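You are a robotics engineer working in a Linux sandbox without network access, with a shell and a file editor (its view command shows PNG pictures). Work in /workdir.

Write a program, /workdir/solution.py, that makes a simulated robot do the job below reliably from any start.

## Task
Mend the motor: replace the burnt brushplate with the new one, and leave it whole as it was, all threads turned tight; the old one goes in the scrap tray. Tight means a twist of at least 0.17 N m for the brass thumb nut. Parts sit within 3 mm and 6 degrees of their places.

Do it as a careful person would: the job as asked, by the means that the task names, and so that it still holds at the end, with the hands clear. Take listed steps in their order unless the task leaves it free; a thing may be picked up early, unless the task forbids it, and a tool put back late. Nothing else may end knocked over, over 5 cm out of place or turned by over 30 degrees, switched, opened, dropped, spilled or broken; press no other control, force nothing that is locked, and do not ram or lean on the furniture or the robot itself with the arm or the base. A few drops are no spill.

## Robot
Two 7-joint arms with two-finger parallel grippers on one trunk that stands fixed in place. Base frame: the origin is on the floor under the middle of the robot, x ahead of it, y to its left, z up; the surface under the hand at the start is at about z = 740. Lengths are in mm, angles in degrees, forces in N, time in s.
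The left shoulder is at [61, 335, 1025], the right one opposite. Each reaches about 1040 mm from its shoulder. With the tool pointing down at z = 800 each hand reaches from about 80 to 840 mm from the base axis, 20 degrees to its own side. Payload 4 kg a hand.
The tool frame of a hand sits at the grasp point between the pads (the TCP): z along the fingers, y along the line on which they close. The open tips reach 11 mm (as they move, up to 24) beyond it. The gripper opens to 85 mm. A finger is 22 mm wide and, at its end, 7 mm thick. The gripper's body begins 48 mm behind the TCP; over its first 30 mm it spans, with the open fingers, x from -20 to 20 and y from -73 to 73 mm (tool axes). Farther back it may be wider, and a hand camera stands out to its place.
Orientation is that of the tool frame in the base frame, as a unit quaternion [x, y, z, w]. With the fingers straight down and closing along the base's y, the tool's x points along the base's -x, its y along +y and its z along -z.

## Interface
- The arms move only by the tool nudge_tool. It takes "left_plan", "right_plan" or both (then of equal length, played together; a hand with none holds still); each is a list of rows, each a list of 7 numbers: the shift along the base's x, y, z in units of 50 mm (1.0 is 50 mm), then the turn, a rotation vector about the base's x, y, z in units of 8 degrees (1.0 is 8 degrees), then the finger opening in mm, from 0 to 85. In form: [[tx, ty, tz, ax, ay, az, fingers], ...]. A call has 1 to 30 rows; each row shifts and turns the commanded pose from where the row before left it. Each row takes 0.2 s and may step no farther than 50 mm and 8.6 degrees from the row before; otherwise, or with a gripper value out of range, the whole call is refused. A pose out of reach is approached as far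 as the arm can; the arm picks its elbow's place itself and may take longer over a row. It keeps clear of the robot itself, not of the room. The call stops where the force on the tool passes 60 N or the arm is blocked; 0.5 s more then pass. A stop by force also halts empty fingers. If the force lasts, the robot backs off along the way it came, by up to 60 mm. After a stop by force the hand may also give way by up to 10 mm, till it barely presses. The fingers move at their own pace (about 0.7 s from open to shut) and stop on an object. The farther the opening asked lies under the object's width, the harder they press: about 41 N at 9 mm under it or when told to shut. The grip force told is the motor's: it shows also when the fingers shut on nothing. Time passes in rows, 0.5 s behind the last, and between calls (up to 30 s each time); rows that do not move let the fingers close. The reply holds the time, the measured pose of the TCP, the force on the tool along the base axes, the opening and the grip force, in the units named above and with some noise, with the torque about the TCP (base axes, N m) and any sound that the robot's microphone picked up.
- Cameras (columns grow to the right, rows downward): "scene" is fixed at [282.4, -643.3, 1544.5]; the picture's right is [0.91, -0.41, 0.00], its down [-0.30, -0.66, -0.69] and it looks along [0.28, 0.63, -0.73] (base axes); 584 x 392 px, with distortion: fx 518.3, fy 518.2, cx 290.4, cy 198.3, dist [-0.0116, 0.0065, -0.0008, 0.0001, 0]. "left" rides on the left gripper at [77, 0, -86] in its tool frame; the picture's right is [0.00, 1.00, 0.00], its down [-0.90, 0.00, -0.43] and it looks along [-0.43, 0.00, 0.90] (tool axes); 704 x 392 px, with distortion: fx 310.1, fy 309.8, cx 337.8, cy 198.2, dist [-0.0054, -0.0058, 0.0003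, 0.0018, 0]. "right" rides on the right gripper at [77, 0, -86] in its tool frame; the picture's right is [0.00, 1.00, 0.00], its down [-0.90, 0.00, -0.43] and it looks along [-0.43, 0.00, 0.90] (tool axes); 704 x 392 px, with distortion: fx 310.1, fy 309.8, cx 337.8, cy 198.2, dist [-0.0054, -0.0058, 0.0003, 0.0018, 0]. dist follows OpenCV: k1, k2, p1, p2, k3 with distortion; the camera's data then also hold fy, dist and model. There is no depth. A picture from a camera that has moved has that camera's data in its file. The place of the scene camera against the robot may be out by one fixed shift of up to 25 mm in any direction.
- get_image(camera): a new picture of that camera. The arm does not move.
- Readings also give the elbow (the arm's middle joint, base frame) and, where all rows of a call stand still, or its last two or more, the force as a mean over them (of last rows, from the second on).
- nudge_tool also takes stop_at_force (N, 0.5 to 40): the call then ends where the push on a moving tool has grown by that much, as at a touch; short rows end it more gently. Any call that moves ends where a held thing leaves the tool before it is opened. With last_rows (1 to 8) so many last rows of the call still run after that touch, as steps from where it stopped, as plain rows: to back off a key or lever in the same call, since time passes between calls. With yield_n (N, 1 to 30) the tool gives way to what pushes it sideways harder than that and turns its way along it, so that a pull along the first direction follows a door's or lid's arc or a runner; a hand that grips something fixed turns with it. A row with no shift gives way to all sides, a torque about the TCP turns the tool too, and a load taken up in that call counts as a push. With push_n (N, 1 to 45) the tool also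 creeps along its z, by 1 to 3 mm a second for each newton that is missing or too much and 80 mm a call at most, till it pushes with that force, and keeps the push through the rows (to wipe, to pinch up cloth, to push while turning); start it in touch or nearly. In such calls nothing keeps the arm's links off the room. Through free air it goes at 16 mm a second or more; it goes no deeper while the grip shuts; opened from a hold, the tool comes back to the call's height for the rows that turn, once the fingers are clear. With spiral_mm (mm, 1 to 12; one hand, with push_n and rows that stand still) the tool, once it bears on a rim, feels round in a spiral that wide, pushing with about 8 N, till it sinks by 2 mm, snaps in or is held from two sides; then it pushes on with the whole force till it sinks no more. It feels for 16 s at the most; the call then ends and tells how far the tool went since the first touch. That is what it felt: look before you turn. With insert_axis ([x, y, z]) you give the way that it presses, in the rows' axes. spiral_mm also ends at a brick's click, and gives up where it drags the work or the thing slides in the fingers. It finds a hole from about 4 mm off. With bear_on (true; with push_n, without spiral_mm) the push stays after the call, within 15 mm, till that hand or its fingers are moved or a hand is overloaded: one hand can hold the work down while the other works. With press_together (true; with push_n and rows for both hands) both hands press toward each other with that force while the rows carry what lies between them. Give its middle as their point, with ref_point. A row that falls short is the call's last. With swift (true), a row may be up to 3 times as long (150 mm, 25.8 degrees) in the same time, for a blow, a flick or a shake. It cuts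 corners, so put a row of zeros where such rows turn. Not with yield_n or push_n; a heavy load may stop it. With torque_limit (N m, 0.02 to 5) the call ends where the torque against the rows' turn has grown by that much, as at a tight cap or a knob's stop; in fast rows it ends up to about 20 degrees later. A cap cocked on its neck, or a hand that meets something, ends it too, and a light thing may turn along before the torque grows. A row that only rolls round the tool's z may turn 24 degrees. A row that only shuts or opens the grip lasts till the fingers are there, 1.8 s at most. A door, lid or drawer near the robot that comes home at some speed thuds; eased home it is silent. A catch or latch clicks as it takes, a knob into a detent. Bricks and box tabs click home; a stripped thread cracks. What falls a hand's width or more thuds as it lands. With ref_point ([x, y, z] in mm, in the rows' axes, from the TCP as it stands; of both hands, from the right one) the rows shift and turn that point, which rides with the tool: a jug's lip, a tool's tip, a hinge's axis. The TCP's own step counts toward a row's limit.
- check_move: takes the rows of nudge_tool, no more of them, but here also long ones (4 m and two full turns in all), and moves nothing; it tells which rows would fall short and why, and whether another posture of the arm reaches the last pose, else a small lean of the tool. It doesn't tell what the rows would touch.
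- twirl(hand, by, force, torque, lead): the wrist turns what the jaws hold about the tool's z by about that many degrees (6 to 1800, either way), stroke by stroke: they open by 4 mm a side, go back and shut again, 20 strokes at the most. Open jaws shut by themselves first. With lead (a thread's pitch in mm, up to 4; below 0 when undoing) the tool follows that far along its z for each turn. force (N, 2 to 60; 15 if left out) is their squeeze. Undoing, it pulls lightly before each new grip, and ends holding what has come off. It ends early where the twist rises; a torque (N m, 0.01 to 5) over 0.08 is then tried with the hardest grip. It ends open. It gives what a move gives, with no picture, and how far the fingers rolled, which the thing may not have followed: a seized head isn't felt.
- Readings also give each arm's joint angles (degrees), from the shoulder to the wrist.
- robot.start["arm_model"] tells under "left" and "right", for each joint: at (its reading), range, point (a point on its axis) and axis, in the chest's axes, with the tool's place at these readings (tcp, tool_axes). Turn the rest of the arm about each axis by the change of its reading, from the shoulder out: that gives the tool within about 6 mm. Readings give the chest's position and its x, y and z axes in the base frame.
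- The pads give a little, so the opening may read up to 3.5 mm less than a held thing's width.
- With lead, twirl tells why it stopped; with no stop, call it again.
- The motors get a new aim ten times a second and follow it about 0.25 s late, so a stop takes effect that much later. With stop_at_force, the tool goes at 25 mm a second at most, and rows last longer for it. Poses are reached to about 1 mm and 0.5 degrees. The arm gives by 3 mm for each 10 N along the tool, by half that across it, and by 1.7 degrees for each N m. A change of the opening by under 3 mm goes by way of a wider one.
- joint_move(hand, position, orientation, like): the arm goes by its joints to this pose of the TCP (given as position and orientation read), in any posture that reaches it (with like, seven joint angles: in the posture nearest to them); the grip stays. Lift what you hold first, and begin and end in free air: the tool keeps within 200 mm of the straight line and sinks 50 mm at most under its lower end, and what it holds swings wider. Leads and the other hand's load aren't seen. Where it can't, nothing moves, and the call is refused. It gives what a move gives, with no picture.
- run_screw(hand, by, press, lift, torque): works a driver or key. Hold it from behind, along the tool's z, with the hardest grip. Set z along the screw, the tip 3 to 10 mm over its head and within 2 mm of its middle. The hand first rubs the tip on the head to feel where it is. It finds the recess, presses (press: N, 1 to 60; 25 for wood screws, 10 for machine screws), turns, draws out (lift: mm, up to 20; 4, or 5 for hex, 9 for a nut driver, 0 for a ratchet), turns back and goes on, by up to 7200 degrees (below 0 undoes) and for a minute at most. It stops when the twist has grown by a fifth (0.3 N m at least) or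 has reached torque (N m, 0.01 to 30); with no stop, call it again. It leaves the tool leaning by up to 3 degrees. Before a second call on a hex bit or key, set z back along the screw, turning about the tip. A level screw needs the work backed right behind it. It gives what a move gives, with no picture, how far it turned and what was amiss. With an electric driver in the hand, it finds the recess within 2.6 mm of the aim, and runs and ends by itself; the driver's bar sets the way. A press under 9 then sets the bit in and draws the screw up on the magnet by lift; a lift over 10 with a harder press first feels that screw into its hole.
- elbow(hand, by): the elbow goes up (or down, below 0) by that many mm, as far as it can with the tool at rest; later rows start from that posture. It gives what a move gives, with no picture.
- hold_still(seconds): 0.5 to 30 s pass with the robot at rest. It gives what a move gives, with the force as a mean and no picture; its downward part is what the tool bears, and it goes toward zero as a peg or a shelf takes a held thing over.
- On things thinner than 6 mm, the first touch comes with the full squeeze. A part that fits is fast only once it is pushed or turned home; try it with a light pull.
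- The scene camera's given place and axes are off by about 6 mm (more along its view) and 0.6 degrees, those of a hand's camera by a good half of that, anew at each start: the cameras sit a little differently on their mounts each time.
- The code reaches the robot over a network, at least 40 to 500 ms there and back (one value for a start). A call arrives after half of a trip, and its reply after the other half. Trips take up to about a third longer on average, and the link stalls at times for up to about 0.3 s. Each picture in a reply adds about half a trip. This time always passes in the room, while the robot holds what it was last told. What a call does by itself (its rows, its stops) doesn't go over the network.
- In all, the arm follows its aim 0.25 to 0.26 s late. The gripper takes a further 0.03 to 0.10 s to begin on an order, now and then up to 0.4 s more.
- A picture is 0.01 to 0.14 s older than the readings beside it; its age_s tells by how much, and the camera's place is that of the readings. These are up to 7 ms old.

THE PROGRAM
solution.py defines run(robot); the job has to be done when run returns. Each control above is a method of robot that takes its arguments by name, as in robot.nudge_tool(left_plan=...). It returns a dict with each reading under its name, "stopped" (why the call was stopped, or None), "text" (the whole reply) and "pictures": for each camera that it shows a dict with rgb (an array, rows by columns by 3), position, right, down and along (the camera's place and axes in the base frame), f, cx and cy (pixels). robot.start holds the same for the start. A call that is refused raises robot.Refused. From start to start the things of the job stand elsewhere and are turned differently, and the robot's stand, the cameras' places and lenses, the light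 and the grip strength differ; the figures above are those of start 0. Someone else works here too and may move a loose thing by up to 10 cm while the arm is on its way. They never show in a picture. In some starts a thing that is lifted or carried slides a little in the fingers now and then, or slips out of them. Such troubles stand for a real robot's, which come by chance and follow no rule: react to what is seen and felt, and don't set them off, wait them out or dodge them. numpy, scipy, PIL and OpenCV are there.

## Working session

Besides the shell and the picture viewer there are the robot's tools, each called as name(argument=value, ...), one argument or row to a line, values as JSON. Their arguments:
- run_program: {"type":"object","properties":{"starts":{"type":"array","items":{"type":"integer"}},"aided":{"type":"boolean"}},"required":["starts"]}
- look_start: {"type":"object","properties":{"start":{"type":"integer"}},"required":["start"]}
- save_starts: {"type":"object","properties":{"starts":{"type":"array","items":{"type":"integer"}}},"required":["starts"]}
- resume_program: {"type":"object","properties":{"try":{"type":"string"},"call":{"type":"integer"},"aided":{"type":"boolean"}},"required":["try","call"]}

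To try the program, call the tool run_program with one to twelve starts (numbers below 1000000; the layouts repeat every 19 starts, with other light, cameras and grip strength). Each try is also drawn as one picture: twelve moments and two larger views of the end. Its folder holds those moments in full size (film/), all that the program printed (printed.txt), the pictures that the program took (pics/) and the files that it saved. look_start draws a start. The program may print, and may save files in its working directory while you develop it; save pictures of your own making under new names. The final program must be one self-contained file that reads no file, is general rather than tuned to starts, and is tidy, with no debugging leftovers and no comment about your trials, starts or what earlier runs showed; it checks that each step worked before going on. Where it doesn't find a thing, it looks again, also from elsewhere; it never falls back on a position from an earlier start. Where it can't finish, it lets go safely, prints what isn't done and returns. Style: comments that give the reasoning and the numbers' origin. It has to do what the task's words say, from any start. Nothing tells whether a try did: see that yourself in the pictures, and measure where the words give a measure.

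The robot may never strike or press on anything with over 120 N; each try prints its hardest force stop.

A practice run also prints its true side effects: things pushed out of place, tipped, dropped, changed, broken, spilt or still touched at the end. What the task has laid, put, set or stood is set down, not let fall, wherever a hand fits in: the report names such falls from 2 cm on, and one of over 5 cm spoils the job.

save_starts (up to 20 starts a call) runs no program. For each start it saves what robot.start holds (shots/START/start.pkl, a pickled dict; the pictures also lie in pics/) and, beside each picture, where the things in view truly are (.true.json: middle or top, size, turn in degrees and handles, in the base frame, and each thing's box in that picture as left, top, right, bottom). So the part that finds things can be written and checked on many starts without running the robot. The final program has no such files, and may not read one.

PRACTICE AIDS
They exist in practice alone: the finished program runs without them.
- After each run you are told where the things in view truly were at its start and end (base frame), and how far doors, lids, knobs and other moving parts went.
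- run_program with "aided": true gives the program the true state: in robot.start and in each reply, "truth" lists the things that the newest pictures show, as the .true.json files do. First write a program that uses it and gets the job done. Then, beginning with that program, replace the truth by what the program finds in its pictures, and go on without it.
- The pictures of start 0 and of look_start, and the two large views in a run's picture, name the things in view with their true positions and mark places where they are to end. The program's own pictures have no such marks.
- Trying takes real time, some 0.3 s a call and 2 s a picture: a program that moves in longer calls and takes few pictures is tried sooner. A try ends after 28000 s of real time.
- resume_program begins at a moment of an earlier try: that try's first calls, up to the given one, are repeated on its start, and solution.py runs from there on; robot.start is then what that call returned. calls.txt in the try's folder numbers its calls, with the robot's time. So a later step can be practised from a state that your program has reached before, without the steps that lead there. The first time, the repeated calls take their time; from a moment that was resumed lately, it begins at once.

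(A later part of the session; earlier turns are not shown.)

```bash
cd /workdir && cat src/parts.py
```

```text
# -------------------------------------------------------------------------- parts
# Sizes were measured in the hand camera's pictures and by touch. Each part's own frame is
# as it sits in the motor: the studs on y, the plate's red block on -x.

STUDS = (-38.0, 38.0)
BOSS_TOP, NUT_TOP = 110.6, 123.0        # over the table
PITCH, THREAD = 1.0, 6.0                # a nut has six turns to go


def rectangle(direction, inner, outer, half_width, z):
    out, side = heading(direction), half_width * heading(direction + 90)
    corners = [r * out + s * side + up(z) for r, s in ((inner, -1), (outer, -1), (outer, 1), (inner, 1))]
    return list(zip(corners, corners[1:] + corners[:1]))


def ring_points(radius, z):
    return np.array([radius * heading(a) + up(z) for a in range(0, 360, 15)])


NUT = Shape([(0, 0, 7.0, 0, 14.8), (0, 0, 12.25, 14.8, 26)], [(0, 0, 3.18, 26), (0, 0, 3.18, 0)])
COVER = Shape([(0, 0, 50.45, 0, 24.7), (0, 0, 17.7, 24.7, 38.6)], [(0, y, 3.5, 24.7) for y in STUDS])
DISC = Shape([(0, 0, 31, 0, 1.4), (0, 0, 9.9, 1.4, 10)], [(0, 0, 5.8, 10)])
PLATE = Shape([(0, 0, 44.2, 0, 3.0)], [(0, 0, 15, 3.0)] + [(0, y, 3.4, 3.0) for y in STUDS],
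              [line for a in (45, 135, 225, 315) for line in rectangle(a, 17.9, 33.7, 5.95, 15.2)]
              + rectangle(180, 31.9, 41.7, 7.75, 12.1))
BODY = Shape([(0, 0, 50, 0, 72)])


class Part:
    """What all loose parts share. The class attributes of each kind are:
    rim (radius and height of its plainest circle), face (points of its main colour), tints,
    width (between the pads), opening (to get round it), hold (TCP over its underside),
    grips (yaws of the hand against its own), seat (its underside over the table, in the
    motor), entry (how far over its seat it meets the studs or the shaft), yaw_slack (0 if
    it is round) and least_support (the share of its edges that a true find shows)."""

    def __init__(self, name, pose, home=None):
        self.name, self.pose, self.home = name, pose, home
        self.held = None        # its pose in the tool frame while it is held
        self.lost = False       # if so, its pose is only where to begin looking

    def coloured(self, view, pose):
        colours = view.colours(pose(self.face))
        return len(colours) >= 8 and np.any([has_tint(colours, tint) for tint in self.tints], axis=0).mean() > 0.45

    def guesses(self, view, origin):
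        """Poses at this place, with the yaws that the picture suggests."""
        return [Pose(origin, yaw=self.pose.yaw)]

    def search(self, view, near, span, others=()):
        """(pose, support) of each such part that stands on the level of `near`, within `span` of it."""
        radius, z = self.rim
        finds = []
        for centre in view.circles(near + up(z), span, radius):
            if not self.coloured(view, Pose(centre - up(z))):
                continue
            level = best_fit(view.fit(self.shape, guess, [3, 3, 0, 0, 0, self.yaw_slack], others)
                             for guess in self.guesses(view, centre - up(z)))
            # It may lean on something, but only a clearly better fit tells so.
            leaning = view.fit(self.shape, level[0], [3, 3, 3, 8, 8, self.yaw_slack], others, (7, 5, 3, 2, 2))
            finds.append(leaning if leaning[0].tilt > 4 and leaning[1] > level[1] + 0.1 else level)
        return [found for found in finds if found[1] >= self.least_support]

    def seated(self, view):
        """Its home pose if the picture shows it sitting there, else None."""
        pose, support = view.fit(self.shape, self.home, [2, 2, 3, 0, 0, 0], reaches=(3, 2, 2))
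        shift = pose.origin - self.home.origin
        sits = support > 0.45 and np.hypot(*shift[:2]) < 2.0 and abs(shift[2]) < 2.0
        return self.home if sits and self.coloured(view, self.home) else None

    def is_home(self):
        return np.linalg.norm(self.pose.origin - self.home.origin) < 2.5 and self.pose.tilt < 4


class Nut(Part):
    shape, rim, face, tints = NUT, (12.25, 26), ring_points(8, 26), ('brass', 'glare')
    width, opening, hold, grips = 24.5, 38.0, 36.0, range(0, 360, 30)
    seat, entry, yaw_slack, least_support = 97.0, 10.0, 0, 0.5

    @property
    def raised(self):
        return self.pose.origin[2] - self.home.origin[2]

    def put_on_stud(self, raised):
        self.pose = Pose(self.home(up(np.clip(raised, 0, THREAD))))

    def on_stud(self):
        return flat_distance(self.pose.origin, self.home.origin) < 4 and self.raised < THREAD + 2 and self.pose.tilt < 10


class Cover(Part):
    shape, rim, face, tints = COVER, (50.45, 24.7), ring_points(30, 24.7), ('grey',)
    # Held by the boss, the fingers square to the studs: both holes then stay in view.
    width, opening, hold, grips = 36.0, 54.0, 49.0, (-90, 90)
    seat, entry, yaw_slack, least_support = 72.0, 14.0, 4, 0.45

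    def guesses(self, view, origin):
        """The two holes are the darkest places on their circle."""
        yaws = self.pose.yaw + np.arange(-90, 90, 1.5)
        holes = np.array([[origin + y * heading(a + 90) + up(24.7) for y in STUDS] for a in yaws])
        pixels = view.project(holes)
        dark = np.where(view.shows(pixels), sample(view.colour, pixels).mean(-1), 0.8).sum(1)
        return [Pose(origin, yaw=yaws[cv2.blur(dark[:, None], (1, 3)).argmin()])]


class Disc(Part):
    shape, rim, face, tints = DISC, (31.0, 1.4), ring_points(22, 1.4), ('cream',)
    width, opening, hold, grips = 20.0, 36.0, 26.5, (-90, 90)
    seat, entry, yaw_slack, least_support = 90.0, 17.0, 0, 0.5


class Plate(Part):
    shape, rim, face, tints = PLATE, (44.2, 3.0), ring_points(40.5, 3.0), ('orange',)
    # Held by the outer faces of two opposite brush holders.
    width, opening, hold, grips = 68.0, 80.0, 21.2, (-135, -45, 45, 135)
    seat, entry, yaw_slack, least_support = 75.0, 32.0, 5, 0.45

    def guesses(self, view, origin):
        """The red block is the reddest place on its circle."""
        yaws = np.arange(0, 360, 3.0)
        block = np.array([[origin - 36 * heading(a + b) + up(12) for b in (-9, -3, 3, 9)] for a in yaws])
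        red, green, blue = np.moveaxis(sample(view.colour, view.project(block)), -1, 0)
        redness = np.minimum(red / np.maximum(green, 0.02), 2.6) * (blue > 0.7 * green)
        return [Pose(origin, yaw=yaws[redness.sum(1).argmax()] + turn) for turn in (-5, 0, 5)]

    def marked(self, view, pose):
        """Whether the red block shows where this pose has it."""
        return has_tint(view.colours(pose(ring_points(2.5, 12) - [36, 0, 0])), 'red').sum() > 12

    def seated(self, view):
        return super().seated(view) if self.marked(view, self.home) else None


class BurntPlate(Plate):
    """Black on the black motor, it shows there by little but its red block."""
    tints, least_support = ('black',), 0.25

    def search(self, view, near, span, others=()):
        return [found for found in super().search(view, near, span, others) if self.marked(view, found[0])]

    def seated(self, view):
        ways = (self.home * Pose([0, 0, 0], yaw=turn) for turn in (0, 180))
        return next((way for way in ways if self.coloured(view, way) and self.marked(view, way)), None)
```

```bash
cd /workdir && sed -n 1,380p src/job.py
```

```text
# ---------------------------------------------------------------------------- job

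TRAVEL = 170.0      # TCP over the table: any held part then passes 6 mm or more over the motor
TRAY_FLOOR, TRAY_HALF = 4.0, 70.0


class Job:
    def __init__(self, robot):
        self.robot = robot
        self.arms = [Arm(robot, 'left'), Arm(robot, 'right')]
        self.table = 740.0      # as the task gives it; a touch on the motor refines it
        self.views = [arm.view(robot.start['pictures'][arm.name]) for arm in self.arms]
        self.scene = View(robot.start['pictures']['scene'])
        self.active = self.worker = self.motor = self.tray = None
        self.parts, self.bad_spots = [], []

    # ---- getting about

    def use(self, arm):
        """Only one arm is over the work at a time; the other waits high at its own side."""
        if self.active is not arm:
            self.stand_back(self.other(arm))
            self.active = arm
        return arm

    def other(self, arm):
        return self.arms[arm is self.arms[0]]

    def stand_back(self, arm):
        aside = np.array([380.0, 400.0 * arm.side, self.table + 300])
        if np.linalg.norm(arm.aim - aside) > 10:
            self.rise(arm)
            arm.go(aside, arm.easy_yaw(aside), opening=85.0)

    def rise(self, arm):
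        if arm.aim[2] < self.table + TRAVEL - 2:
            arm.go(arm.within_reach(at_height(arm.aim, self.table + TRAVEL)), step=30)

    def travel(self, arm, point, yaw, opening=None):
        """To travel height over a point."""
        self.rise(arm)
        arm.go(arm.within_reach(at_height(point, max(point[2], self.table + TRAVEL))), yaw, opening=opening)

    def approach(self, arm, point, yaw, opening=None):
        """To a point below travel height: directly if that is a small move, else from above."""
        if flat_distance(arm.aim, point) > 25 or abs(yaw - arm.yaw) > 15:
            self.travel(arm, point, yaw, opening)
        if np.linalg.norm(arm.aim - point) > 2 or abs(yaw - arm.yaw) > 1 or opening != arm.opening:
            arm.go(point, yaw, opening=opening, step=30)

    def look(self, arm):
        self.views = self.views[-9:] + [arm.look()]
        return self.views[-1]

    def reaches(self, arm, point, height=75.0):
        return arm.spare_reach(at_height(point, self.table + height)) >= 0

    def arm_for(self, point):
        """The working arm if it can look at and handle a thing there, else the nearer one."""
        if self.reaches(self.worker, point):
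            return self.worker
        return max(self.arms, key=lambda arm: arm.spare_reach(at_height(point, self.table + 75)))

    def over_motor(self, point):
        return flat_distance(point, self.motor.origin) < 52

    def cramp(self, tool, opening, but):
        """How badly the hand would crowd the things about it; 0 with 15 mm to spare all round."""
        things = [(self.motor.origin, 53, self.table + NUT_TOP + 6), (self.motor.origin, 82, self.table + 8)]
        things += [(self.motor([62, y, 0]), 22, self.table + 68) for y in (-40, 0, 40)]      # the bracket
        things += [(part.pose.origin, part.shape.radius, part.pose.origin[2] + part.shape.height)
                   for part in self.parts if part is not but and not part.lost]
        half = opening / 2
        # The hand as balls: each finger and its linkage, then the body and the camera.
        balls = np.array([(0, side * y, z, r) for side in (-1, 1) for y, z, r in
                          ((half + 4, 10, 12), (half + 16, -22, 17), (53, -63, 22))]
                         + [(0, 0, -70, 32), (0, 0, -115, 48), (0, 0, -175, 48), (77, 0, -100, 34)])
        centres, radii = tool(balls[:, :3]), balls[:, 3]
        total = 0.0
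        for place, radius, top in things:
            aside = np.maximum(np.linalg.norm(centres[:, :2] - place[:2], axis=1) - radius, 0)
            total += max(0.0, 15 - (np.hypot(aside, np.maximum(centres[:, 2] - top, 0)) - radii).min())
        # The leaflet leans back from about 120 mm behind the motor, if it stands there at all.
        behind = centres[:, 0] + radii - (self.motor.origin[0] + 120 + 0.45 * (centres[:, 2] - self.table))
        return total + 0.3 * max(0.0, behind.max() + 15)

    def choose_yaw(self, arm, part, tcp, yaws):
        """Of the headings that the wrist can take, the one with room, with the camera on the
        robot's side (no glare from there), and with little turning."""
        yaws = [y for y in (arm.unwound(yaw, tcp) for yaw in yaws) if y is not None]
        if not yaws:
            raise Trouble(f'the wrist cannot turn to the {part.name}')
        return min(yaws, key=lambda yaw: 0.05 * abs(wrap(yaw)) + 0.01 * abs(yaw - arm.yaw) + (
            0 if self.over_motor(tcp) else self.cramp(Pose(tcp, attitude(yaw)), part.opening, part)))

    def feel_height(self, arm, point):
        """The height of a surface that is expected at this point, by a touch with shut fingers."""
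        tcp = point + up(tip_reach(0))
        arm.go(tcp + up(18), opening=0.0)
        arm.rest(3)
        if not arm.feel(tcp - up(12), 3.0, step=1.5):
            raise Trouble(f'nothing was felt at {np.round(point)}')
        height = arm.position[2] - tip_reach(0)
        arm.go(arm.aim + up(18))
        return height

    # ---- finding the motor

    def find_nut_pair(self, view, near, span):
        """Two brass rings on the motor's top, as far apart as its studs: right one first."""
        probe = Nut('nut', Pose(near))
        nuts = [view.fit(NUT, Pose(centre - up(NUT.height)), [3, 3, 5, 0, 0, 0])
                for centre in view.circles(at_height(near, self.table + NUT_TOP), span, NUT.radius, count=10)
                if probe.coloured(view, Pose(centre - up(NUT.height)))]
        return best_fit(((a, b), first + second) for a, first in nuts for b, second in nuts
                        if min(first, second) > 0.55 and b.origin[1] > a.origin[1]
                        and abs(flat_distance(a.origin, b.origin) - 2 * STUDS[1]) < 9)[0]

    def find_motor(self):
        """Its blue base is looked for in the first pictures, the nearest patch first, since the
        leaflet behind shows blue too. A closer look for the two nuts decides."""
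        middle = np.array([600, 0, self.table + 6])
        places = sorted((patch.mean(0) for view in self.views + [self.scene]
                         for patch in view.patches(middle, 400, 'blue', 700)), key=lambda place: place[0])
        places += [np.array([x, y, self.table]) for x in (560, 680) for y in (0, 170, -170)]
        tried = []
        for place in places:
            if any(flat_distance(place, other) < 60 for other in tried):
                continue
            tried.append(place)
            arm = self.use(max(self.arms, key=lambda a: a.spare_reach(at_height(place, self.table + TRAVEL))))
            # High enough to pass over the leaflet, which is 265 mm tall.
            lookout = arm.within_reach(at_height(place, self.table + 290) - [40, 0, 0])
            arm.go(lookout, arm.easy_yaw(lookout))
            pair = self.find_nut_pair(self.look(arm), place, 140)
            if pair:
                right, left = (nut.origin for nut in pair)
                self.motor = Pose(at_height((right + left) / 2, self.table), yaw=bearing(left - right) - 90)
                self.list_parts()
                return
        raise Trouble('the motor was not found')

    def list_parts(self):
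        """The motor's parts are in their seats; the pictures so far may show the new plate and the tray."""
        def in_motor(kind, name, y=0.0):
            home = self.motor * Pose([0, y, kind.seat])
            return kind(name, home, home)

        self.nuts = [in_motor(Nut, name, y) for name, y in zip(('right nut', 'left nut'), STUDS)]
        self.cover, self.disc = in_motor(Cover, 'cover'), in_motor(Disc, 'insulating disc')
        self.old, self.new = in_motor(BurntPlate, 'burnt brushplate'), in_motor(Plate, 'new brushplate')
        self.parts = [*self.nuts, self.cover, self.disc, self.old, self.new]
        found = best_fit(found for view in self.views
                         for found in self.new.search(view, self.motor.origin, 450, [(BODY, self.motor)]))[0]
        self.new.pose, self.new.lost = found or Pose(self.motor.origin - [120, 0, 0]), found is None
        for view in self.views:
            self.note_tray(view, self.motor.origin, 450)

    def choose_worker(self):
        """One arm does all the work on the motor. It has to reach both studs, and is best the one
        that also reaches the tray and the new plate, so that these need no handing over."""
        def merit(arm):
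            spare = min(arm.spare_reach(self.motor([0, y, TRAVEL])) for y in STUDS)
            things = sum(self.reaches(arm, pose.origin, 100) for pose in (self.tray, self.new.pose) if pose)
            return min(spare, 10), things, spare

        return max(self.arms, key=merit)

    def measure_motor(self):
        """Looks at the two nuts from all sides, which calibrates the camera and places the studs,
        and touches the cover's boss for the height."""
        arm = self.worker = self.use(self.choose_worker())
        views, sightings, middles = [], [], []
        for height, turn in ((215, 0), (165, 0), (165, 90), (165, 180), (165, 270)):
            point = arm.within_reach(self.motor(up(height)))
            arm.go(point, arm.unwound(arm.side * turn, point) if turn else arm.easy_yaw(point), opening=85.0)
            view = self.look(arm)
            pair = self.find_nut_pair(view, self.motor.origin, 60)
            if pair:
                views.append(view)
                sightings.append(view.project(np.array([nut(up(NUT.height)) for nut in pair])))
                middles.append((pair[0].origin + pair[1].origin) / 2)
        if len(views) < 4:
            raise Trouble('the nuts were not seen from all sides')
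        middle = np.mean(middles, axis=0)
        self.table = self.feel_height(arm, at_height(middle, self.table + BOSS_TOP)) - BOSS_TOP
        marks = np.array([[0, y, NUT_TOP] for y in STUDS])
        self.motor = arm.calibrate(views, sightings, marks, Pose(at_height(middle, self.table), yaw=self.motor.yaw))
        self.list_parts()

    # ---- finding loose things

    def note_tray(self, view, near, span):
        """Takes the tray's place from a red square of its size that shows whole."""
        for patch in view.patches(at_height(near, self.table + 16), span, 'red', 5000):
            centre, sides, turn = cv2.minAreaRect(patch[:, :2].astype(np.float32))
            if min(sides) > 2 * TRAY_HALF - 10 and max(sides) < 2 * TRAY_HALF + 22:
                self.tray = Pose([*centre, self.table + TRAY_FLOOR], yaw=turn)
                return True
        return False

    def off_tray_middle(self, point):
        return np.abs(self.tray.inverse()(point)[:2]).max()

    def glimpse(self, view, part, near, span):
        """The part's pose, if the picture shows it within `span` of `near`: in its seat, on the
        table, in the tray or caught on top of the motor."""
        seated = flat_distance(near, part.home.origin) < span and part.seated(view)
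        if seated:
            return seated
        twins = [other.pose(up(13)) for other in self.parts
                 if type(other) is type(part) and other is not part and not other.lost]

        def search(*where):
            return [found for found in part.search(view, *where)
                    if all(flat_distance(found[0](up(13)), twin) > 18 for twin in twins)]

        finds = search(at_height(near, self.table), span, [(BODY, self.motor)])
        if flat_distance(near, self.tray.origin) < span + TRAY_HALF:
            finds = [found for found in finds if self.off_tray_middle(found[0].origin) > TRAY_HALF]
            finds += search(self.tray.origin, TRAY_HALF)
        if not finds and flat_distance(near, self.motor.origin) < span + 45:
            finds = [found for z in np.arange(0, part.entry + 5, 4.5)
                     for found in search(self.motor(up(part.seat + z)), 50)]
        return best_fit(finds)[0]

    def confirm(self, view, part, span):
        """Takes the part's pose from a picture that should show it."""
        found = self.glimpse(view, part, part.pose.origin, span)
        if found is None:
            part.lost = True
            raise Trouble(f'the {part.name} is not seen where it should be')
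        part.pose = found

    def lookouts(self, near):
        """Pictures, and what they look at: the last known place, then all over the bench."""
        grid = [self.motor.origin + [x, y, 0] for x in (-190, 0) for y in (-290, -130, 130, 290)]
        for place in [near] + sorted(grid, key=lambda place: flat_distance(place, near)):
            arm = self.use(self.arm_for(place))
            point = arm.within_reach(at_height(place, self.table + 235) - [25, 0, 0])
            self.travel(arm, point, arm.easy_yaw(point), 85.0)
            yield self.look(arm), place

    def hunt(self, part):
        for view, place in self.lookouts(part.pose.origin):
            self.note_tray(view, place, 260)
            found = self.glimpse(view, part, place, 260)
            if found:
                part.pose, part.lost = found, False
                return
        raise Trouble(f'the {part.name} was not found')

    def find_missing(self):
        if self.tray is None and not any(self.note_tray(*sight, 260) for sight in self.lookouts(self.motor.origin)):
            raise Trouble('the scrap tray was not found')
        for part in self.parts:
            if part.lost:
                self.hunt(part)

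    def calibrate_on(self, arm, part):
        """The helping arm's camera is calibrated on the first part that it has to take."""
        radius, z = part.rim
        marks = np.array([[0, -radius, z], [0, radius, z]])
        point = arm.within_reach(part.pose.origin + up(TRAVEL - 15))
        self.travel(arm, point, arm.easy_yaw(point), 85.0)
        views, sightings = [], []
        for turn in (0, 110, 220):
            arm.go(point, arm.easy_yaw(point) + arm.side * turn)
            view = self.look(arm)
            self.confirm(view, part, 25)
            views.append(view)
            sightings.append(view.project(view.fit(part.shape, part.pose, [2, 2, 6, 0, 0, part.yaw_slack / 2])[0](marks)))
        part.pose = arm.calibrate(views, sightings, marks, part.pose)

    def free_spot(self, part, arms):
        """A bare place on the table in front of the motor that these arms reach."""
        radius = part.shape.radius
        things = [(other.pose.origin, other.shape.radius) for other in self.parts if other is not part]
        things += [(self.motor.origin, 75), (self.tray.origin, 1.35 * TRAY_HALF)] + [(spot, 20) for spot in self.bad_spots]
        rated = []
        for x in range(-250, -59, 10):
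            for y in range(-240, 241, 10):
                spot = self.motor.origin + [x, y, 0]
                room = min(flat_distance(spot, place) - size - radius for place, size in things)
                if room > 25 and all(self.reaches(arm, spot, TRAVEL) for arm in arms):
                    # Room for the open fingers matters most, then a short way.
                    rated.append((np.hypot(x, y) - 4 * min(room, 55), x, y))
        spots = [self.motor.origin + [x, y, 0] for _, x, y in sorted(rated)]
        arm = self.active
        for aside in (None, 200, -200):
            if aside:       # past the held part
                point = arm.within_reach(self.motor.origin + [-150, aside, 260])
                self.travel(arm, point, arm.easy_yaw(point))
                self.look(arm)
            for spot in spots:
                if self.is_bare(spot, radius + 12):
                    return spot
        raise Trouble(f'there is no free place for the {part.name}')

    def is_bare(self, spot, radius):
        """By the newest picture that shows the place: plain grey, without edges."""
        for view in reversed(self.views):
            points, colour, shown = view.plan(spot, radius, 3.0)
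            inside = np.linalg.norm(points - spot, axis=-1) <= radius
            raised = self.motor(up(50))     # the body, lifted to the nuts' top, stands for the whole motor
            if shown[inside].all() and not BODY.hides(points[inside] - raised, view.eye - raised, 5.0).any():
                slope = np.hypot(*np.gradient(colour.mean(-1)))[inside]
                return has_tint(colour[inside], 'grey').mean() > 0.98 and slope.max() < 0.05
        return False

    # ---- handling

    def sight(self, arm, part, onward=None):
        """Brings the hand over the part, turned for the grip, and measures it from there.
        Returns the yaw for the grip, one from which the wrist can also turn to `onward`."""
        grips = [g for g in part.grips if onward is None or arm.unwound(onward.yaw + g, onward.origin) is not None]
        for _ in range(4):
            before = part.pose
            yaw = self.choose_yaw(arm, part, before(up(part.hold)), [before.yaw + g for g in grips])
            self.approach(arm, arm.within_reach(before.origin + up(part.shape.height + 50)), yaw, 85.0)
            self.confirm(self.look(arm), part, 2 * part.shape.radius)
            turn = wrap(part.pose.yaw - before.yaw)
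            if flat_distance(part.pose.origin, before.origin) < 8 and abs(turn) < 10:
                return yaw + turn
        raise Trouble(f'the {part.name} does not lie still')

    def grip_point(self, part):
        tcp = part.pose(up(part.hold))
        if isinstance(part, Nut) and self.over_motor(tcp):
            # The fingertips sweep across the cover's boss, and have to stay over it.
            tcp[2] = max(tcp[2], self.table + BOSS_TOP + 3 + tip_reach(part.width))
        return tcp

    def note_grip(self, arm, part):
        if abs(arm.gap - part.width + 0.5) > 3.0:
            raise Trouble(f'the fingers shut to {arm.gap:.0f} mm on the {part.name}')
        part.held = Pose(arm.position, arm.orientation).inverse() * part.pose
        part.held.origin[1] = 0.0       # the fingers centre it
        arm.load = part

    def grip(self, arm, part, yaw):
        """Goes down round the part, along its axis, and shuts the fingers on it."""
        tcp = self.grip_point(part)
        angles = angles_near(Rotation.from_rotvec(np.cross(up(1), part.pose.axis)) * attitude(yaw), yaw)
        arm.go(part.pose(up(part.shape.height + tip_reach(part.opening) + 6)), *angles, part.opening, step=20)
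        arm.rest(2)
        if arm.feel(tcp, 6.0, step=4.0):
            if arm.position[2] > tcp[2] + 4:
                raise Trouble(f'the fingers met something on the way down to the {part.name}')
            arm.go(arm.aim + up(2))
        arm.rest(1, opening=0.0)
        arm.rest(2)
        self.note_grip(arm, part)

    def holds(self, arm, part):
        return arm.gap > part.width - 4 and arm.read('grip_force') > 10

    def check_hold(self, arm, part):
        if not self.holds(arm, part):
            raise Trouble(f'the {part.name} has slipped out of the fingers')

    def lift(self, arm, part):
        """Straight up, slowly till the part is off the studs or the table."""
        free = self.table + (part.seat + part.entry + 4 if self.over_motor(arm.aim) else 14)
        way = free - arm.carried(part).origin[2]
        if way > 0 and arm.feel(arm.aim + up(way), 20.0, step=4.0):
            raise Trouble(f'the {part.name} does not come up')
        self.check_hold(arm, part)
        self.rise(arm)
        self.check_hold(arm, part)

    def take(self, arm, part, onward=None):
        self.use(arm)
        if not arm.calibrated:
            self.calibrate_on(arm, part)
        self.grip(arm, part, self.sight(arm, part, onward))
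        self.lift(arm, part)

    def fetch(self, arm, part, onward=None):
        """Gets a part into this hand, by way of the other one if it lies out of reach."""
```

```bash
cd /workdir && sed -n 381,720p src/job.py
```

```text
        place = part.pose.origin
        first = self.worker if self.over_motor(place) else arm if self.reaches(arm, place) else self.other(arm)
        if first is not arm:
            self.take(first, part)
            self.park(first, part, self.arms)
        self.take(arm, part, onward)

    def measure_hold(self, arm, part):
        """Sees how the part sits in the fingers now."""
        self.check_hold(arm, part)
        view = arm.look()
        guess = view.tool * part.held
        level, support = view.fit(part.shape, guess, [2, 2, 0, 0, 0, part.yaw_slack / 2])
        pose, free_support = best_fit(
            view.fit(part.shape, guess.nudged([*view.tool.turn.apply([x, 0, z]), 0, 0, 0]),
                     [3, 3, 3, 3, 3, part.yaw_slack / 2], reaches=(7, 5, 3, 2, 2))
            for x, z in ((0, 0), (-4, 0), (4, 0), (0, 5)))
        # Height and tilt are seen less well than the fingers keep them: only a clear change counts.
        change = np.degrees((pose.turn * level.turn.inv()).magnitude())
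        if abs(pose.origin[2] - level.origin[2]) < 1.2 and change < 2.5 or free_support < support + 0.03:
            pose, free_support = level, support
        if free_support < 0.8 * part.least_support:
            raise Trouble(f'the {part.name} is not seen in the fingers')
        part.held = view.tool.inverse() * pose

    def tool_for(self, part, place, yaw):
        """TCP and angles that give the held part this pose; `yaw` is near the hand's yaw there."""
        tool = place * part.held.inverse()
        return tool.origin, angles_near(tool.turn, yaw)

    def turned_with(self, part, origin, yaw):
        """The level pose that the held part has at a place when the hand has this yaw."""
        return Pose(origin, yaw=(Pose(origin, attitude(yaw)) * part.held).yaw)

    def release(self, arm, part, pose):
        """Opens, and draws the fingers back till they are clear of the part."""
        arm.rest(1, opening=part.opening)
        arm.rest(1)
        part.pose, part.held, arm.load = pose, None, None
        way = part.shape.height + tip_reach(part.opening) + 6 - part.hold
        arm.go(arm.aim - arm.orientation.apply(up(way)), step=8)

    def set_down(self, arm, part, spot):
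        """Stands the held part on a level place and lets go once that bears it. If it touches
        too early, it may have slid in the fingers, so it is measured once more."""
        yaw = self.choose_yaw(arm, part, spot + up(part.hold), arm.yaw + np.arange(0, 360, 15))
        self.travel(arm, spot, yaw)
        for _ in range(2):
            self.measure_hold(arm, part)
            place = self.turned_with(part, spot, yaw)
            tcp, angles = self.tool_for(part, place, yaw)
            arm.go(tcp + up(46), *angles, step=30)      # over the tallest loose thing
            touched = arm.feel(tcp + up(4), 4.0, step=5.0) or arm.feel(tcp - up(8), 2.5, step=1.0)
            self.check_hold(arm, part)
            if touched and arm.position[2] < tcp[2] + 3.5:
                return self.release(arm, part, place)
            arm.go(tcp + up(46), step=15)
        self.bad_spots.append(spot)
        raise Trouble(f'the {part.name} found no footing at the expected height')

    def park(self, arm, part, arms=None):
        """Sets the held part aside, where these arms reach it, and sees that it lies there."""
        self.set_down(arm, part, self.free_spot(part, arms or [arm]))
        arm.go(arm.aim + up(25), opening=85.0)
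        self.confirm(self.look(arm), part, 30)

    def thread(self, arm, part, home, yaw, sink=0.0):
        """Lowers the held part over the studs or the shaft, to `sink` mm over its seat. The holes
        leave about a millimetre of play, so misses are followed by tries a millimetre aside."""
        tries = [(0, 0)] * 2 + [(r, a) for r, count in ((1.1, 6), (2.1, 10)) for a in np.arange(count) * 360 / count]
        self.travel(arm, home.origin, yaw)
        for number, (aside, direction) in enumerate(tries):
            if number in (0, 1, 5, 9, 13):
                self.measure_hold(arm, part)
            tcp, angles = self.tool_for(part, home.nudged([*aside * heading(direction), 0, 0, 0]), yaw)
            arm.go(tcp + up(part.entry + 6), *angles, step=10)
            arm.feel(tcp + up(max(part.entry - 5, sink - 1)), 4.0, step=1.5)
            self.check_hold(arm, part)
            if arm.position[2] - tcp[2] < part.entry - 2.5:
                break
            arm.go(arm.aim + up(4), step=4)
        else:
            raise Trouble(f'the {part.name} does not go on')
        for force, short in ((7.0, 1.0), (9.0, 1.0), (12.0, 1.0), (15.0, 2.0)):
            arm.feel(at_height(arm.aim, tcp[2] + sink - 2.5), force, step=2.0)
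            self.check_hold(arm, part)
            if arm.position[2] - tcp[2] < sink + short:
                return
            # It rubs: give way to the side push (the arm yields 0.15 mm a newton).
            arm.rest(3)
            arm.go(arm.aim + np.clip(0.2 * arm.read('wrist_force') * [1, 1, 0], -0.8, 0.8) + up(0.5))
        raise Trouble(f'the {part.name} stops short of its seat')

    # ---- the nuts

    def stroke_ends(self, nut):
        """The yaws between which the wrist turns a nut, a little inside its range."""
        high = self.worker.yaw_range(nut.home.origin)[1]
        return high - 312, high

    def stroke(self, nut, to_yaw, pull=0.0, **options):
        """Turns a gripped nut about its stud, following the thread and pulling by `pull` mm more."""
        arm, first = self.worker, self.worker.yaw
        axis = at_height(nut.home.origin, arm.aim[2])
        step = 24.0 if np.abs(arm.angles[1:]).max() < 0.5 else 8.4      # only a pure roll may be quick
        turns = np.linspace(0, to_yaw - first, int(np.ceil(abs(to_yaw - first) / step)) + 1)[1:]
        poses = [(Pose(axis, yaw=turn)(arm.aim - axis)
                  + up(max(PITCH * turn / 360, -nut.raised) + pull * min(1.0, abs(turn) / 48)),
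                  arm.angles + [turn, 0, 0], 0.0) for turn in turns]
        stopped = arm.play(poses + poses[-1:] * 2, **options)
        nut.put_on_stud(nut.raised + PITCH * (arm.yaw - first) / 360)
        self.check_hold(arm, nut)
        return stopped

    def regrip(self, nut, yaw):
        """Opens, turns the empty hand back and grips the nut again."""
        arm = self.worker
        arm.rest(1, opening=nut.opening)
        nut.held = arm.load = None
        if np.abs(arm.angles[1:]).max() >= 0.5:
            arm.go(self.grip_point(nut), arm.yaw)
        start, angles, tcp = arm.aim, arm.angles, self.grip_point(nut)
        count = int(abs(yaw - arm.yaw) // 24) + 1
        poses = [(start + (tcp - start) * k, angles + (np.array([yaw, 0, 0]) - angles) * k, nut.opening)
                 for k in np.arange(1, count + 1) / count]
        stopped = arm.play(poses + [(*poses[-1][:2], 0.0)])
        if stopped:
            raise Trouble(f'turning back round the {nut.name}: {stopped}')
        arm.aim = at_height(arm.aim, arm.position[2])       # long rolls let the height drift
        self.note_grip(arm, nut)

    def grip_on_stud(self, nut, yaw):
        arm = self.use(self.worker)
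        nut.put_on_stud(nut.raised)
        self.approach(arm, arm.within_reach(nut.pose(up(nut.hold + 25))), yaw, nut.opening)
        self.grip(arm, nut, yaw)

    def undo(self, nut):
        """Unscrews a nut. It leaves the thread only if it is pulled meanwhile, so the hand leads
        the thread by 3 mm (some 5 N); it is off when that pull is gone and it comes up freely."""
        arm, (low, high) = self.worker, self.stroke_ends(nut)
        self.grip_on_stud(nut, low)
        for _ in range(11):
            stopped = self.stroke(nut, high, pull=3.0)
            if stopped:
                raise Trouble(f'undoing the {nut.name}: {stopped}')
            way = nut.home.origin[2] + nut.entry + 4 - arm.carried(nut).origin[2]
            if (arm.read('wrist_force')[2] > -2.0 or nut.raised > THREAD - 0.01) \
                    and not arm.feel(arm.aim + up(way), 4.0, step=1.5):
                nut.pose = arm.carried(nut)
                return self.lift(arm, nut)
            self.regrip(nut, low)
        # The pads have slipped on it all along; the twirl grips harder.
        nut.put_on_stud(0.0)
        self.regrip(nut, (low + high) / 2)
        arm.twirl(-90, 1.0)
        self.release(arm, nut, nut.pose)
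        raise Trouble(f'the {nut.name} does not come off')

    def run_down(self, nut):
        """Turns the gripped nut down till the twist rises, or for one stroke beyond the end of
        the thread, since weak pads slip before it does. Lets go of it then."""
        arm, (low, high) = self.worker, self.stroke_ends(nut)
        push = 0.8      # starts the thread
        while True:
            was_down = nut.raised < 0.01
            stopped = self.stroke(nut, low, pull=-push, torque_limit=0.22)
            # A stop in mid-thread may be a jolt: it counts only if a fresh stroke stops at once.
            if was_down or stopped and (nut.raised < 1.0 or high - arm.yaw < 30):
                return self.release(arm, nut, nut.pose)
            self.regrip(nut, high)
            push = 0.0

    def tighten(self, nut):
        """Twists with 0.3 N m, well over the 0.17 asked, or with 0.24 if the pads slip before
        that. A jolt can pass for the torque, so it has to be reached twice running."""
        arm, yaw = self.worker, sum(self.stroke_ends(nut)) / 2 + 60
        self.grip_on_stud(nut, yaw)
        reached = []
        for torque in (0.3, 0.3, 0.3, 0.24, 0.24, 0.24, 0.24):
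            reached.append(arm.twirl(120, torque))
            if reached[-2:] == [True, True]:
                return self.release(arm, nut, nut.home)
            self.regrip(nut, yaw)
        raise Trouble(f'the {nut.name} does not draw tight')

    # ---- the steps; each may be begun again after trouble

    def remove(self, part):
        """Takes a part off the motor and sets it on the table."""
        if isinstance(part, Nut) and part.on_stud():
            self.undo(part)
        elif self.over_motor(part.pose.origin):
            self.take(self.worker, part)
        else:
            return
        self.park(self.worker, part)

    def note_way_round(self):
        """The new plate is to go in the same way round as the burnt one sits."""
        self.sight(self.use(self.worker), self.old)
        if not self.old.is_home():
            raise Trouble('the burnt brushplate is not seen in its seat')
        self.new.home = self.old.home = self.old.pose

    def check_tray(self, arm):
        """Looks at the tray again, past the held plate, from one side of it or the other."""
        near = self.tray.origin
        yaw = arm.easy_yaw(near)
        for side, back in ((1, 0), (-1, 0), (1, 110), (-1, 110), (1, -110)):
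            point = at_height(near, self.table + 200) + side * 190 * heading(yaw + 90) - back * heading(yaw)
            point = arm.within_reach(point)
            self.travel(arm, point, arm.easy_yaw(point))
            if self.note_tray(self.look(arm), near, 260):
                return
        raise Trouble('the scrap tray is not seen')

    def is_scrapped(self):
        # Lying flat, the plate has 24 mm of room to each side in the tray.
        return self.off_tray_middle(self.old.pose.origin) < 24 and self.old.pose.tilt < 4

    def scrap(self):
        if self.is_scrapped():
            return
        arm = self.arm_for(self.tray.origin)
        self.fetch(arm, self.old)
        self.check_tray(arm)
        if not self.reaches(arm, self.tray.origin):
            raise Trouble(f'the tray is out of reach of the {arm.name} arm')
        self.set_down(arm, self.old, self.tray.origin)
        self.rise(arm)
        view = self.look(arm)
        self.note_tray(view, self.tray.origin, 150)
        self.confirm(view, self.old, 40)
        if not self.is_scrapped():
            raise Trouble('the burnt brushplate does not lie flat in the tray')

    def install(self, part):
        arm = self.worker
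        if part.is_home() and abs(wrap(part.pose.yaw - part.home.yaw)) < 6:
            return
        self.fetch(arm, part, part.home)
        yaw = arm.unwound(angles_of((part.home * part.held.inverse()).turn)[0], part.home.origin)
        if yaw is None:
            raise Trouble(f'the wrist cannot turn the {part.name} to its place')
        self.thread(arm, part, part.home, yaw)
        self.release(arm, part, part.home)
        arm.go(arm.within_reach(part.home(up(part.shape.height + 50))), opening=85.0)
        if not part.seated(self.look(arm)):
            part.lost = True
            raise Trouble(f'the {part.name} is not seen in its seat')

    def screw_on(self, nut):
        arm, high = self.worker, self.stroke_ends(nut)[1]
        if nut.on_stud():
            self.grip_on_stud(nut, high)
        else:
            self.fetch(arm, nut)
            self.thread(arm, nut, self.turned_with(nut, nut.home.origin, high), high, sink=THREAD)
            nut.put_on_stud(THREAD)
        self.run_down(nut)
        # A nut that is stuck above its seat is not forced, but taken off and started anew.
        proud = self.feel_height(arm, nut.home(up(NUT.height))) - self.table - NUT_TOP
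        if proud > 2.0:
            nut.put_on_stud(proud)
            self.remove(nut)
            raise Trouble(f'the {nut.name} stopped {proud:.1f} mm above its seat')
        nut.put_on_stud(0.0)
        self.tighten(nut)

    def steps(self):
        yield 'find the motor', self.find_motor
        yield 'measure the motor', self.measure_motor
        yield 'find the new brushplate and the scrap tray', self.find_missing
        for part in (*self.nuts, self.cover, self.disc):
            yield f'take off the {part.name}', lambda: self.remove(part)
        yield 'see how the burnt brushplate sits', self.note_way_round
        yield 'put the burnt brushplate in the scrap tray', self.scrap
        for part in (self.new, self.disc, self.cover):
            yield f'fit the {part.name}', lambda: self.install(part)
        for nut in self.nuts:
            yield f'screw on the {nut.name}', lambda: self.screw_on(nut)

    # ---- trouble

    def free_hand(self):
        """What is still held is set aside, or left on its stud. The hand then goes up open."""
        arm = self.active
        part = arm.load
        arm.rest(3)
        if part and not self.holds(arm, part):
            carried = arm.carried(part)
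            part.pose, part.lost = Pose(carried.origin, yaw=carried.yaw), True
            part.held = arm.load = None
        elif isinstance(part, Nut) and part.on_stud():
            self.release(arm, part, part.pose)
        elif part:
            self.lift(arm, part)
            self.park(arm, part)
        if arm.opening < 30:
            arm.rest(1, opening=float(np.clip(arm.gap + 12, 30, 85)))
        self.rise(arm)

    def let_go(self):
        """The last resort: a held part is lowered till something bears it."""
        arm = self.active
        if arm.load:
            arm.feel(at_height(arm.aim, self.table + 15), 4.0, step=3.0)
            self.release(arm, arm.load, arm.load.pose)

    def attempt(self, name, *actions):
        """Tells whether all went well. A fault in one picture or move must not end the job."""
        try:
            for action in actions:
                action()
        except Exception as trouble:
            print(f'{name}: {trouble}')
            return False
        return True

    def run(self):
        for name, step in self.steps():
            recovery = [self.free_hand, self.find_missing] if self.worker and self.worker.calibrated else []
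            if not (self.attempt(name, step) or any(self.attempt(name, *recovery, step) for _ in range(7))):
                print(f'Not done: {name}, and all that follows it.')
                if recovery and not self.attempt('set the part aside', self.free_hand):
                    self.attempt('let go', self.let_go)
                break
        for arm in self.arms:
            self.attempt('stand back', lambda: self.stand_back(arm))


def run(robot):
    Job(robot).run()
```

```bash
cd /workdir && cat src/dev.py; cat vlib.py; cat lg.sh; cat t16.py; cat t22.py; ls runs
```

```text
# ======================= practice harness (not part of the final program)
import pickle, sys, functools, traceback
np.set_printoptions(suppress=True, precision=1, linewidth=200)
LOG = open('log.txt', 'w', buffering=1)
DEV = dict(job=None, n=0, calls=0, t=0, truth=None, depth=0, last=None)
def log(*a): print(f"[{DEV['calls']:3} {DEV['t']:6.1f}]", ' ' * DEV['depth'], *a, file=LOG)
KEY = {'nut': 13, 'cover': 19.5, 'disc': 5, 'new': 7.5, 'burnt': 7.5}
def truth_of(part, pose):
    key = [k for k in KEY if k in part.name][0]
    c = [t for t in DEV['truth'] or [] if key in t['name'] and 'centre' in t]
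    if not c or pose is None: return f'{part.name}: est {None if pose is None else pose.origin} {pose and round(pose.yaw, 1)} {pose and round(pose.tilt, 1)} truth {[(t["centre"], t["yaw"], t["tilt"]) for t in c]}'
    mid = pose(up(KEY[key])); t = min(c, key=lambda t: np.linalg.norm(mid - t['centre']))
    return f"{part.name}: err {mid - t['centre']} yaw {0 if key in ('nut',) else wrap(pose.yaw - t['yaw'] - 90):.1f} tilt {pose.tilt:.1f} | true {t['centre']} {t['yaw']} {t['tilt']}"
class Spy:
    def __init__(s, robot): s.r = robot; s.start = robot.start; s.Refused = robot.Refused; s.state = robot.start
    def __getattr__(s, name):
        def call(**k):
            DEV['calls'] += 1
            o = getattr(s.r, name)(**k)
            job = DEV['job']
            if name == 'get_image':
                arm = [a for a in job.arms if a.name == k['camera']]
                DEV['truth'] = o.get('truth'); DEV['n'] += 1
                p = dict(o['pictures'][k['camera']]); p['png'] = cv2.imencode('.png', p.pop('rgb'))[1]
                fr = [f.name for f in traceback.extract_stack() if f.name not in ('look', 'call', 'wrapped', '<lambda>', '<genexpr>')]
                pickle.dump(dict(pictures={k['camera']: p}, truth=o.get('truth'), state={a: b for a, b in arm[0].reply.items() if a not in ('pictures', 'truth', 'arm_model')},
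                                 fix=arm[0].mount_fix, shift=np.mean(arm[0].shifts, 0), table=job.table, motor=job.motor and (job.motor.origin, job.motor.yaw),
                                 tray=job.tray and (job.tray.origin, job.tray.yaw),
                                 parts=[(q.name, q.pose and (q.pose.origin, q.pose.turn.as_quat()), q.held and (q.held.origin, q.held.turn.as_quat())) for q in job.parts]),
                            open(f"p{DEV['calls']:03}_{fr[-1]}.pkl", 'wb'))
                log('picture', fr[-1])
            elif name != 'check_move':
                DEV['t'] = o['time']; h = 'left' if 'left_plan' in k or k.get('hand') == 'left' else 'right'
                arm = job.arms[h == 'right']
                goal = arm.aim + 50 * np.array(k[h + '_plan'])[:, :3].sum(0) if h + '_plan' in k else arm.aim
                e = angles_of(Rotation.from_quat(o[h + '_orientation']))
                extra = [l for l in o['text'].split('\n') if not l.startswith(('left_', 'right_', 'chest', 'time', 'left joints', 'right joints'))]
                log(name[:5], h[0], len(k.get(h + '_plan', [])), {a: b for a, b in k.items() if 'plan' not in a} or '', np.array(o[h + '_position']), 'd', np.array(o[h + '_position']) - goal, e, 'F', o[h + '_wrist_force'], 'T', o[h + '_ft_torque'], 'gap', o[h + '_finger_gap'], o[h + '_grip_force'], 'J7', o[h + '_joint angles'][6], *[x.split('; the comm')[0] for x in extra])
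            return o
        return call
def trace(name, after=None):
    f = getattr(Job, name)
    @functools.wraps(f)
    def wrapped(self, *a, **k):
        part = [x for x in a if isinstance(x, Part)]
        log('>', name, *[x.name for x in part]); DEV['depth'] += 1
        try:
            r = f(self, *a, **k)
        except Exception as t:
            if DEV['last'] is not t: log('TROUBLE', t if isinstance(t, Trouble) else traceback.format_exc())
            DEV['last'] = t
            raise
        finally:
            DEV['depth'] -= 1
        if after: log('<', name, after(self, a, part[0] if part else None, r))
        return r
    setattr(Job, name, wrapped)
for n in 'grip lift take set_down thread undo screw_on run_down tighten free_hand let_go release scrap install remove note_way_round find_missing stand_back'.split(): trace(n)
for n in ('stand_up',):
    if hasattr(Job, n): trace(n)
trace('find_motor', lambda j, a, p, r: (j.motor.origin, j.motor.yaw))
trace('measure_motor', lambda j, a, p, r: (np.round(j.motor.origin, 2).tolist(), round(j.motor.yaw, 2), np.round(j.worker.mount_fix, 2).tolist(), j.worker.name))
trace('calibrate_on', lambda j, a, p, r: (np.round(a[0].mount_fix, 2).tolist(), truth_of(p, p.pose)))
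trace('list_parts', lambda j, a, p, r: (j.new.pose.origin, j.new.lost, j.tray and j.tray.origin))
for n in ('confirm', 'hunt'): trace(n, lambda j, a, p, r: truth_of(p, p.pose))
trace('measure_hold', lambda j, a, p, r: f"held {p.held.origin} {angles_of(p.held.turn)} " + truth_of(p, a[0].carried(p)))
trace('feel_height', lambda j, a, p, r: round(r - a[1][2], 2))
trace('free_spot', lambda j, a, p, r: r)
trace('check_tray', lambda j, a, p, r: (j.tray.origin, [t.get('top') for t in DEV['truth'] or [] if 'tray' in t['name']]))
def audit(job):
    """With the aid: how much farther each nut turns under the hardest twist."""
    def yaw(nut):
        job.worker.look()
        t = min((t for t in DEV['truth'] if 'nut' in t['name']), key=lambda t: flat_distance(t['centre'], nut.home.origin))
        return t['yaw']
    for nut in job.nuts:
        if not nut.is_home(): continue
        job.grip_on_stud(nut, sum(job.stroke_ends(nut)) / 2 + 60)
        a = yaw(nut); job.worker.twirl(90, 1.0); b = yaw(nut)
        job.release(job.worker, nut, nut.home)
        print('AUDIT', nut.name, 'turned on by', wrap(a - b))
    job.stand_back(job.worker)
def run(robot):
    job = DEV['job'] = Job(Spy(robot)); job.run()
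    print('calls', DEV['calls'], 'pictures', DEV['n'], 'time', DEV['t'])
    if robot.start.get('truth') and job.worker: audit(job)
import pickle,glob,sys
exec(''.join(open('src/'+f+'.py').read() for f in ('head','arm','vision','parts')))
np.set_printoptions(suppress=True,precision=2,linewidth=160)
def load(f,fix=np.zeros(6),shift=np.zeros(3)):
    o=pickle.load(open(f,'rb')); c,p=list(o['pictures'].items())[0]
    gap=o['state'][c+'_finger_gap'] if 'state' in o else None
    v=View(p,gap,shift,fix); v.truth=o.get('truth'); v.cam=c; v.state=o.get('state'); v.name=f
    return v
def true(v,key):
    return [t for t in v.truth if key in t['name'] and 'centre' in t]
def draw(v,items,sc=3,box=None,mask=True):
    im=cv2.resize(np.ascontiguousarray(v.picture['rgb'][...,::-1]),None,fx=sc,fy=sc,interpolation=cv2.INTER_CUBIC)
    if mask:
        cs,_=cv2.findContours(cv2.resize(v.usable,None,fx=sc,fy=sc,interpolation=0),cv2.RETR_LIST,cv2.CHAIN_APPROX_SIMPLE); cv2.drawContours(im,cs,-1,(255,128,0),1)
    allp=[]
    for sh,po in items:
        pts,px,n=v.outline(sh,po)
        if not len(px): continue
        off,w=v.snap(px,n,2); allp.append(px)
        for q,o,ww in zip(px,off,w):
            cv2.circle(im,tuple(np.round((q+.5)*sc-.5).astype(int)),1,(0,255,0) if abs(o)<1 and ww>.2 else (0,0,255),-1)
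    if box:
        c=(np.vstack(allp).mean(0) if allp else np.array([352,196]))*sc
        im=cv2.getRectSubPix(im,(box,box),tuple(map(float,np.round(c))))
    cv2.putText(im,getattr(v,'name','')[-26:],(4,14),0,.45,(0,255,255),1)
    return im
def sheet(ims,cols,out='v/a.png'):
    ims=list(ims)
    while len(ims)%cols: ims.append(ims[0]*0)
    cv2.imwrite(out,np.vstack([np.hstack(ims[k:k+cols]) for k in range(0,len(ims),cols)]))

def shift_of(files):
    d=[]
    for f in files:
        o=pickle.load(open(f,'rb')); c,p=list(o['pictures'].items())[0]
        d.append(np.array(o['state'][c+'_position'])-tool_by_camera(p).origin)
    return np.mean(d,0)
def circle_fit(items,x,y,r,z,shape,reach=2.5,fixz=False,name='',sel=None):
    """items: (view,pose); fits radius and height of one circle"""
    a=np.linspace(0,2*np.pi,120,endpoint=False); u=np.c_[np.cos(a),np.sin(a),0*a]; t=np.c_[-np.sin(a),np.cos(a),0*a]
    P=lambda r,z:u*r+[x,y,z]
    for it in range(4):
        M=[]
        for v,po in items:
            px=v.project(po(P(r,z))); al=v.project(po(P(r,z)+.1*t))-px; n=al[:,::-1]*[1,-1]/np.hypot(*al.T)[:,None]
            ok=v.shows(px[None])[0]&~shape.hides(P(r,z),po.inverse()(v.eye),-1.0)
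            if ok.sum()<3: continue
            off,w=v.snap(px[ok],n[ok],reach); M.append((v,po,ok,px[ok]+off[:,None]*n[ok],n[ok],w))
        f=lambda q:np.concatenate([((v.project(po(P(q[0],q[1])[ok]))-tg)*n).sum(1)*w for v,po,ok,tg,n,w in M]+[[(q[1]-z)*(1000 if fixz else .1)]])
        o=least_squares(f,[r,z],loss='cauchy',f_scale=.5); r,z=o.x
    w=np.concatenate([m[5] for m in M])
    print(f'{name} r {r:.2f} z {z:.2f} med|res| {np.median(np.abs(o.fun[:-1][w>.3])):.2f} clear {np.mean(w>.3):.2f} n {len(w)}')

def dload(f):
    """dev-harness pickle"""
    o=pickle.load(open(f,'rb')); c,p=list(o['pictures'].items())[0]
    p=dict(p); p['rgb']=cv2.imdecode(p['png'],1)
    v=View(p,o['state'][c+'_finger_gap'],o['shift'],o['fix']); v.truth=o.get('truth'); v.cam=c; v.state=o['state']; v.name=f; v.o=o
    v.motor=o['motor'] and Pose(o['motor'][0],yaw=o['motor'][1]); v.table=o['table']
    return v
#!/bin/bash
# lg.sh RUN FROM TO : compact log between call numbers
awk -v a=$2 -v b=$3 '{n=$0; sub(/^\[ */,"",n); n=n+0; if (n>=a && n<=b) print}' runs/$1/log.txt | sed -E 's/stopped in row/STOP/; s/\((right|left) hand\): the force on the tool changed by as much as was asked//; s/ J7 [-0-9.]+//; s/\{.stop_at_force.: ([0-9.]+)\}/f\1/; s/ +/ /g' | { if [ "$4" = T ]; then cat; else sed -E 's/ T \[[^]]*\]//'; fi; } | cut -c1-${5:-230}
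from vlib import *
import glob
fs=sorted(glob.glob('runs/017_start21/*calib*'))[:2]+sorted(glob.glob('runs/017_start23/*calib*'))[:2]+sorted(glob.glob('runs/017_start28/*calib*'))[:2]+sorted(glob.glob('runs/017_start29/*sight*'))[2:4]
ims=[]
for f in fs:
    v=dload(f); t=true(v,'burnt')[0]; P=Pose(np.array(t['centre'])-up(7.5),yaw=t['yaw']+90)
    p=BurntPlate('b',P,P)
    po,s=v.fit(PLATE,P,[3,3,0,0,0,2])
    c=v.colours(po(ring_points(2.5,12)-[36,0,0]))
    print(f,round(s,2),p.coloured(v,po),p.marked(v,po),len(c),has_tint(c,'red').sum(),'med',np.median(c,0) if len(c) else None, 'face',np.median(v.colours(po(p.face)),0), [round(x[1],2) for x in Plate.search(p,v,P.origin,25)])
    ims.append(draw(v,[(PLATE,po)],sc=2,box=400))
sheet(ims,4)
from vlib import *
import glob
rows=[]
for f in sorted(glob.glob('runs/017*/p*.pkl')):
    v=dload(f); t=true(v,'tray')
    if not t: continue
    c=np.array(t[0]['centre'])
    for patch in v.patches(at_height(c,756),200,'red',5000):
        centre,sides,turn=cv2.minAreaRect(patch[:,:2].astype(np.float32))
        box=Pose([*centre,756],yaw=turn)(np.array([[x,y,0] for x in np.linspace(-1,1,9)*(sides[0]/2+4) for y in np.linspace(-1,1,9)*(sides[1]/2+4)]))
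        shown=v.shows(v.project(box)[None]).mean()
        fill=len(patch)*4/(sides[0]*sides[1])
        if min(sides)>130 and max(sides)<162: rows.append((np.hypot(*(centre-c[:2])),f[5:],np.round(centre-c[:2]),np.round(sides),round(wrap(turn-t[0]['yaw'],90)),round(shown,2),round(fill,2),round(flat_distance(v.eye,c))))
rows.sort(key=lambda r:-r[0]); print(len(rows))
for r in rows[:25]+rows[::20]: print(*r[1:])
002_start0
003_start0
004_start0
005_start0
006_start0
007_start0
008_start0
009_start0
010_start0
011_start0
012_start0
013_start1
013_start10
013_start2
013_start4
013_start8
013_start9
014_start0
014_start2
014_start8
015_start0
016_start0
017_start20
017_start21
017_start22
017_start23
017_start24
017_start25
017_start26
017_start27
017_start28
017_start29
017_start30
017_start31
```

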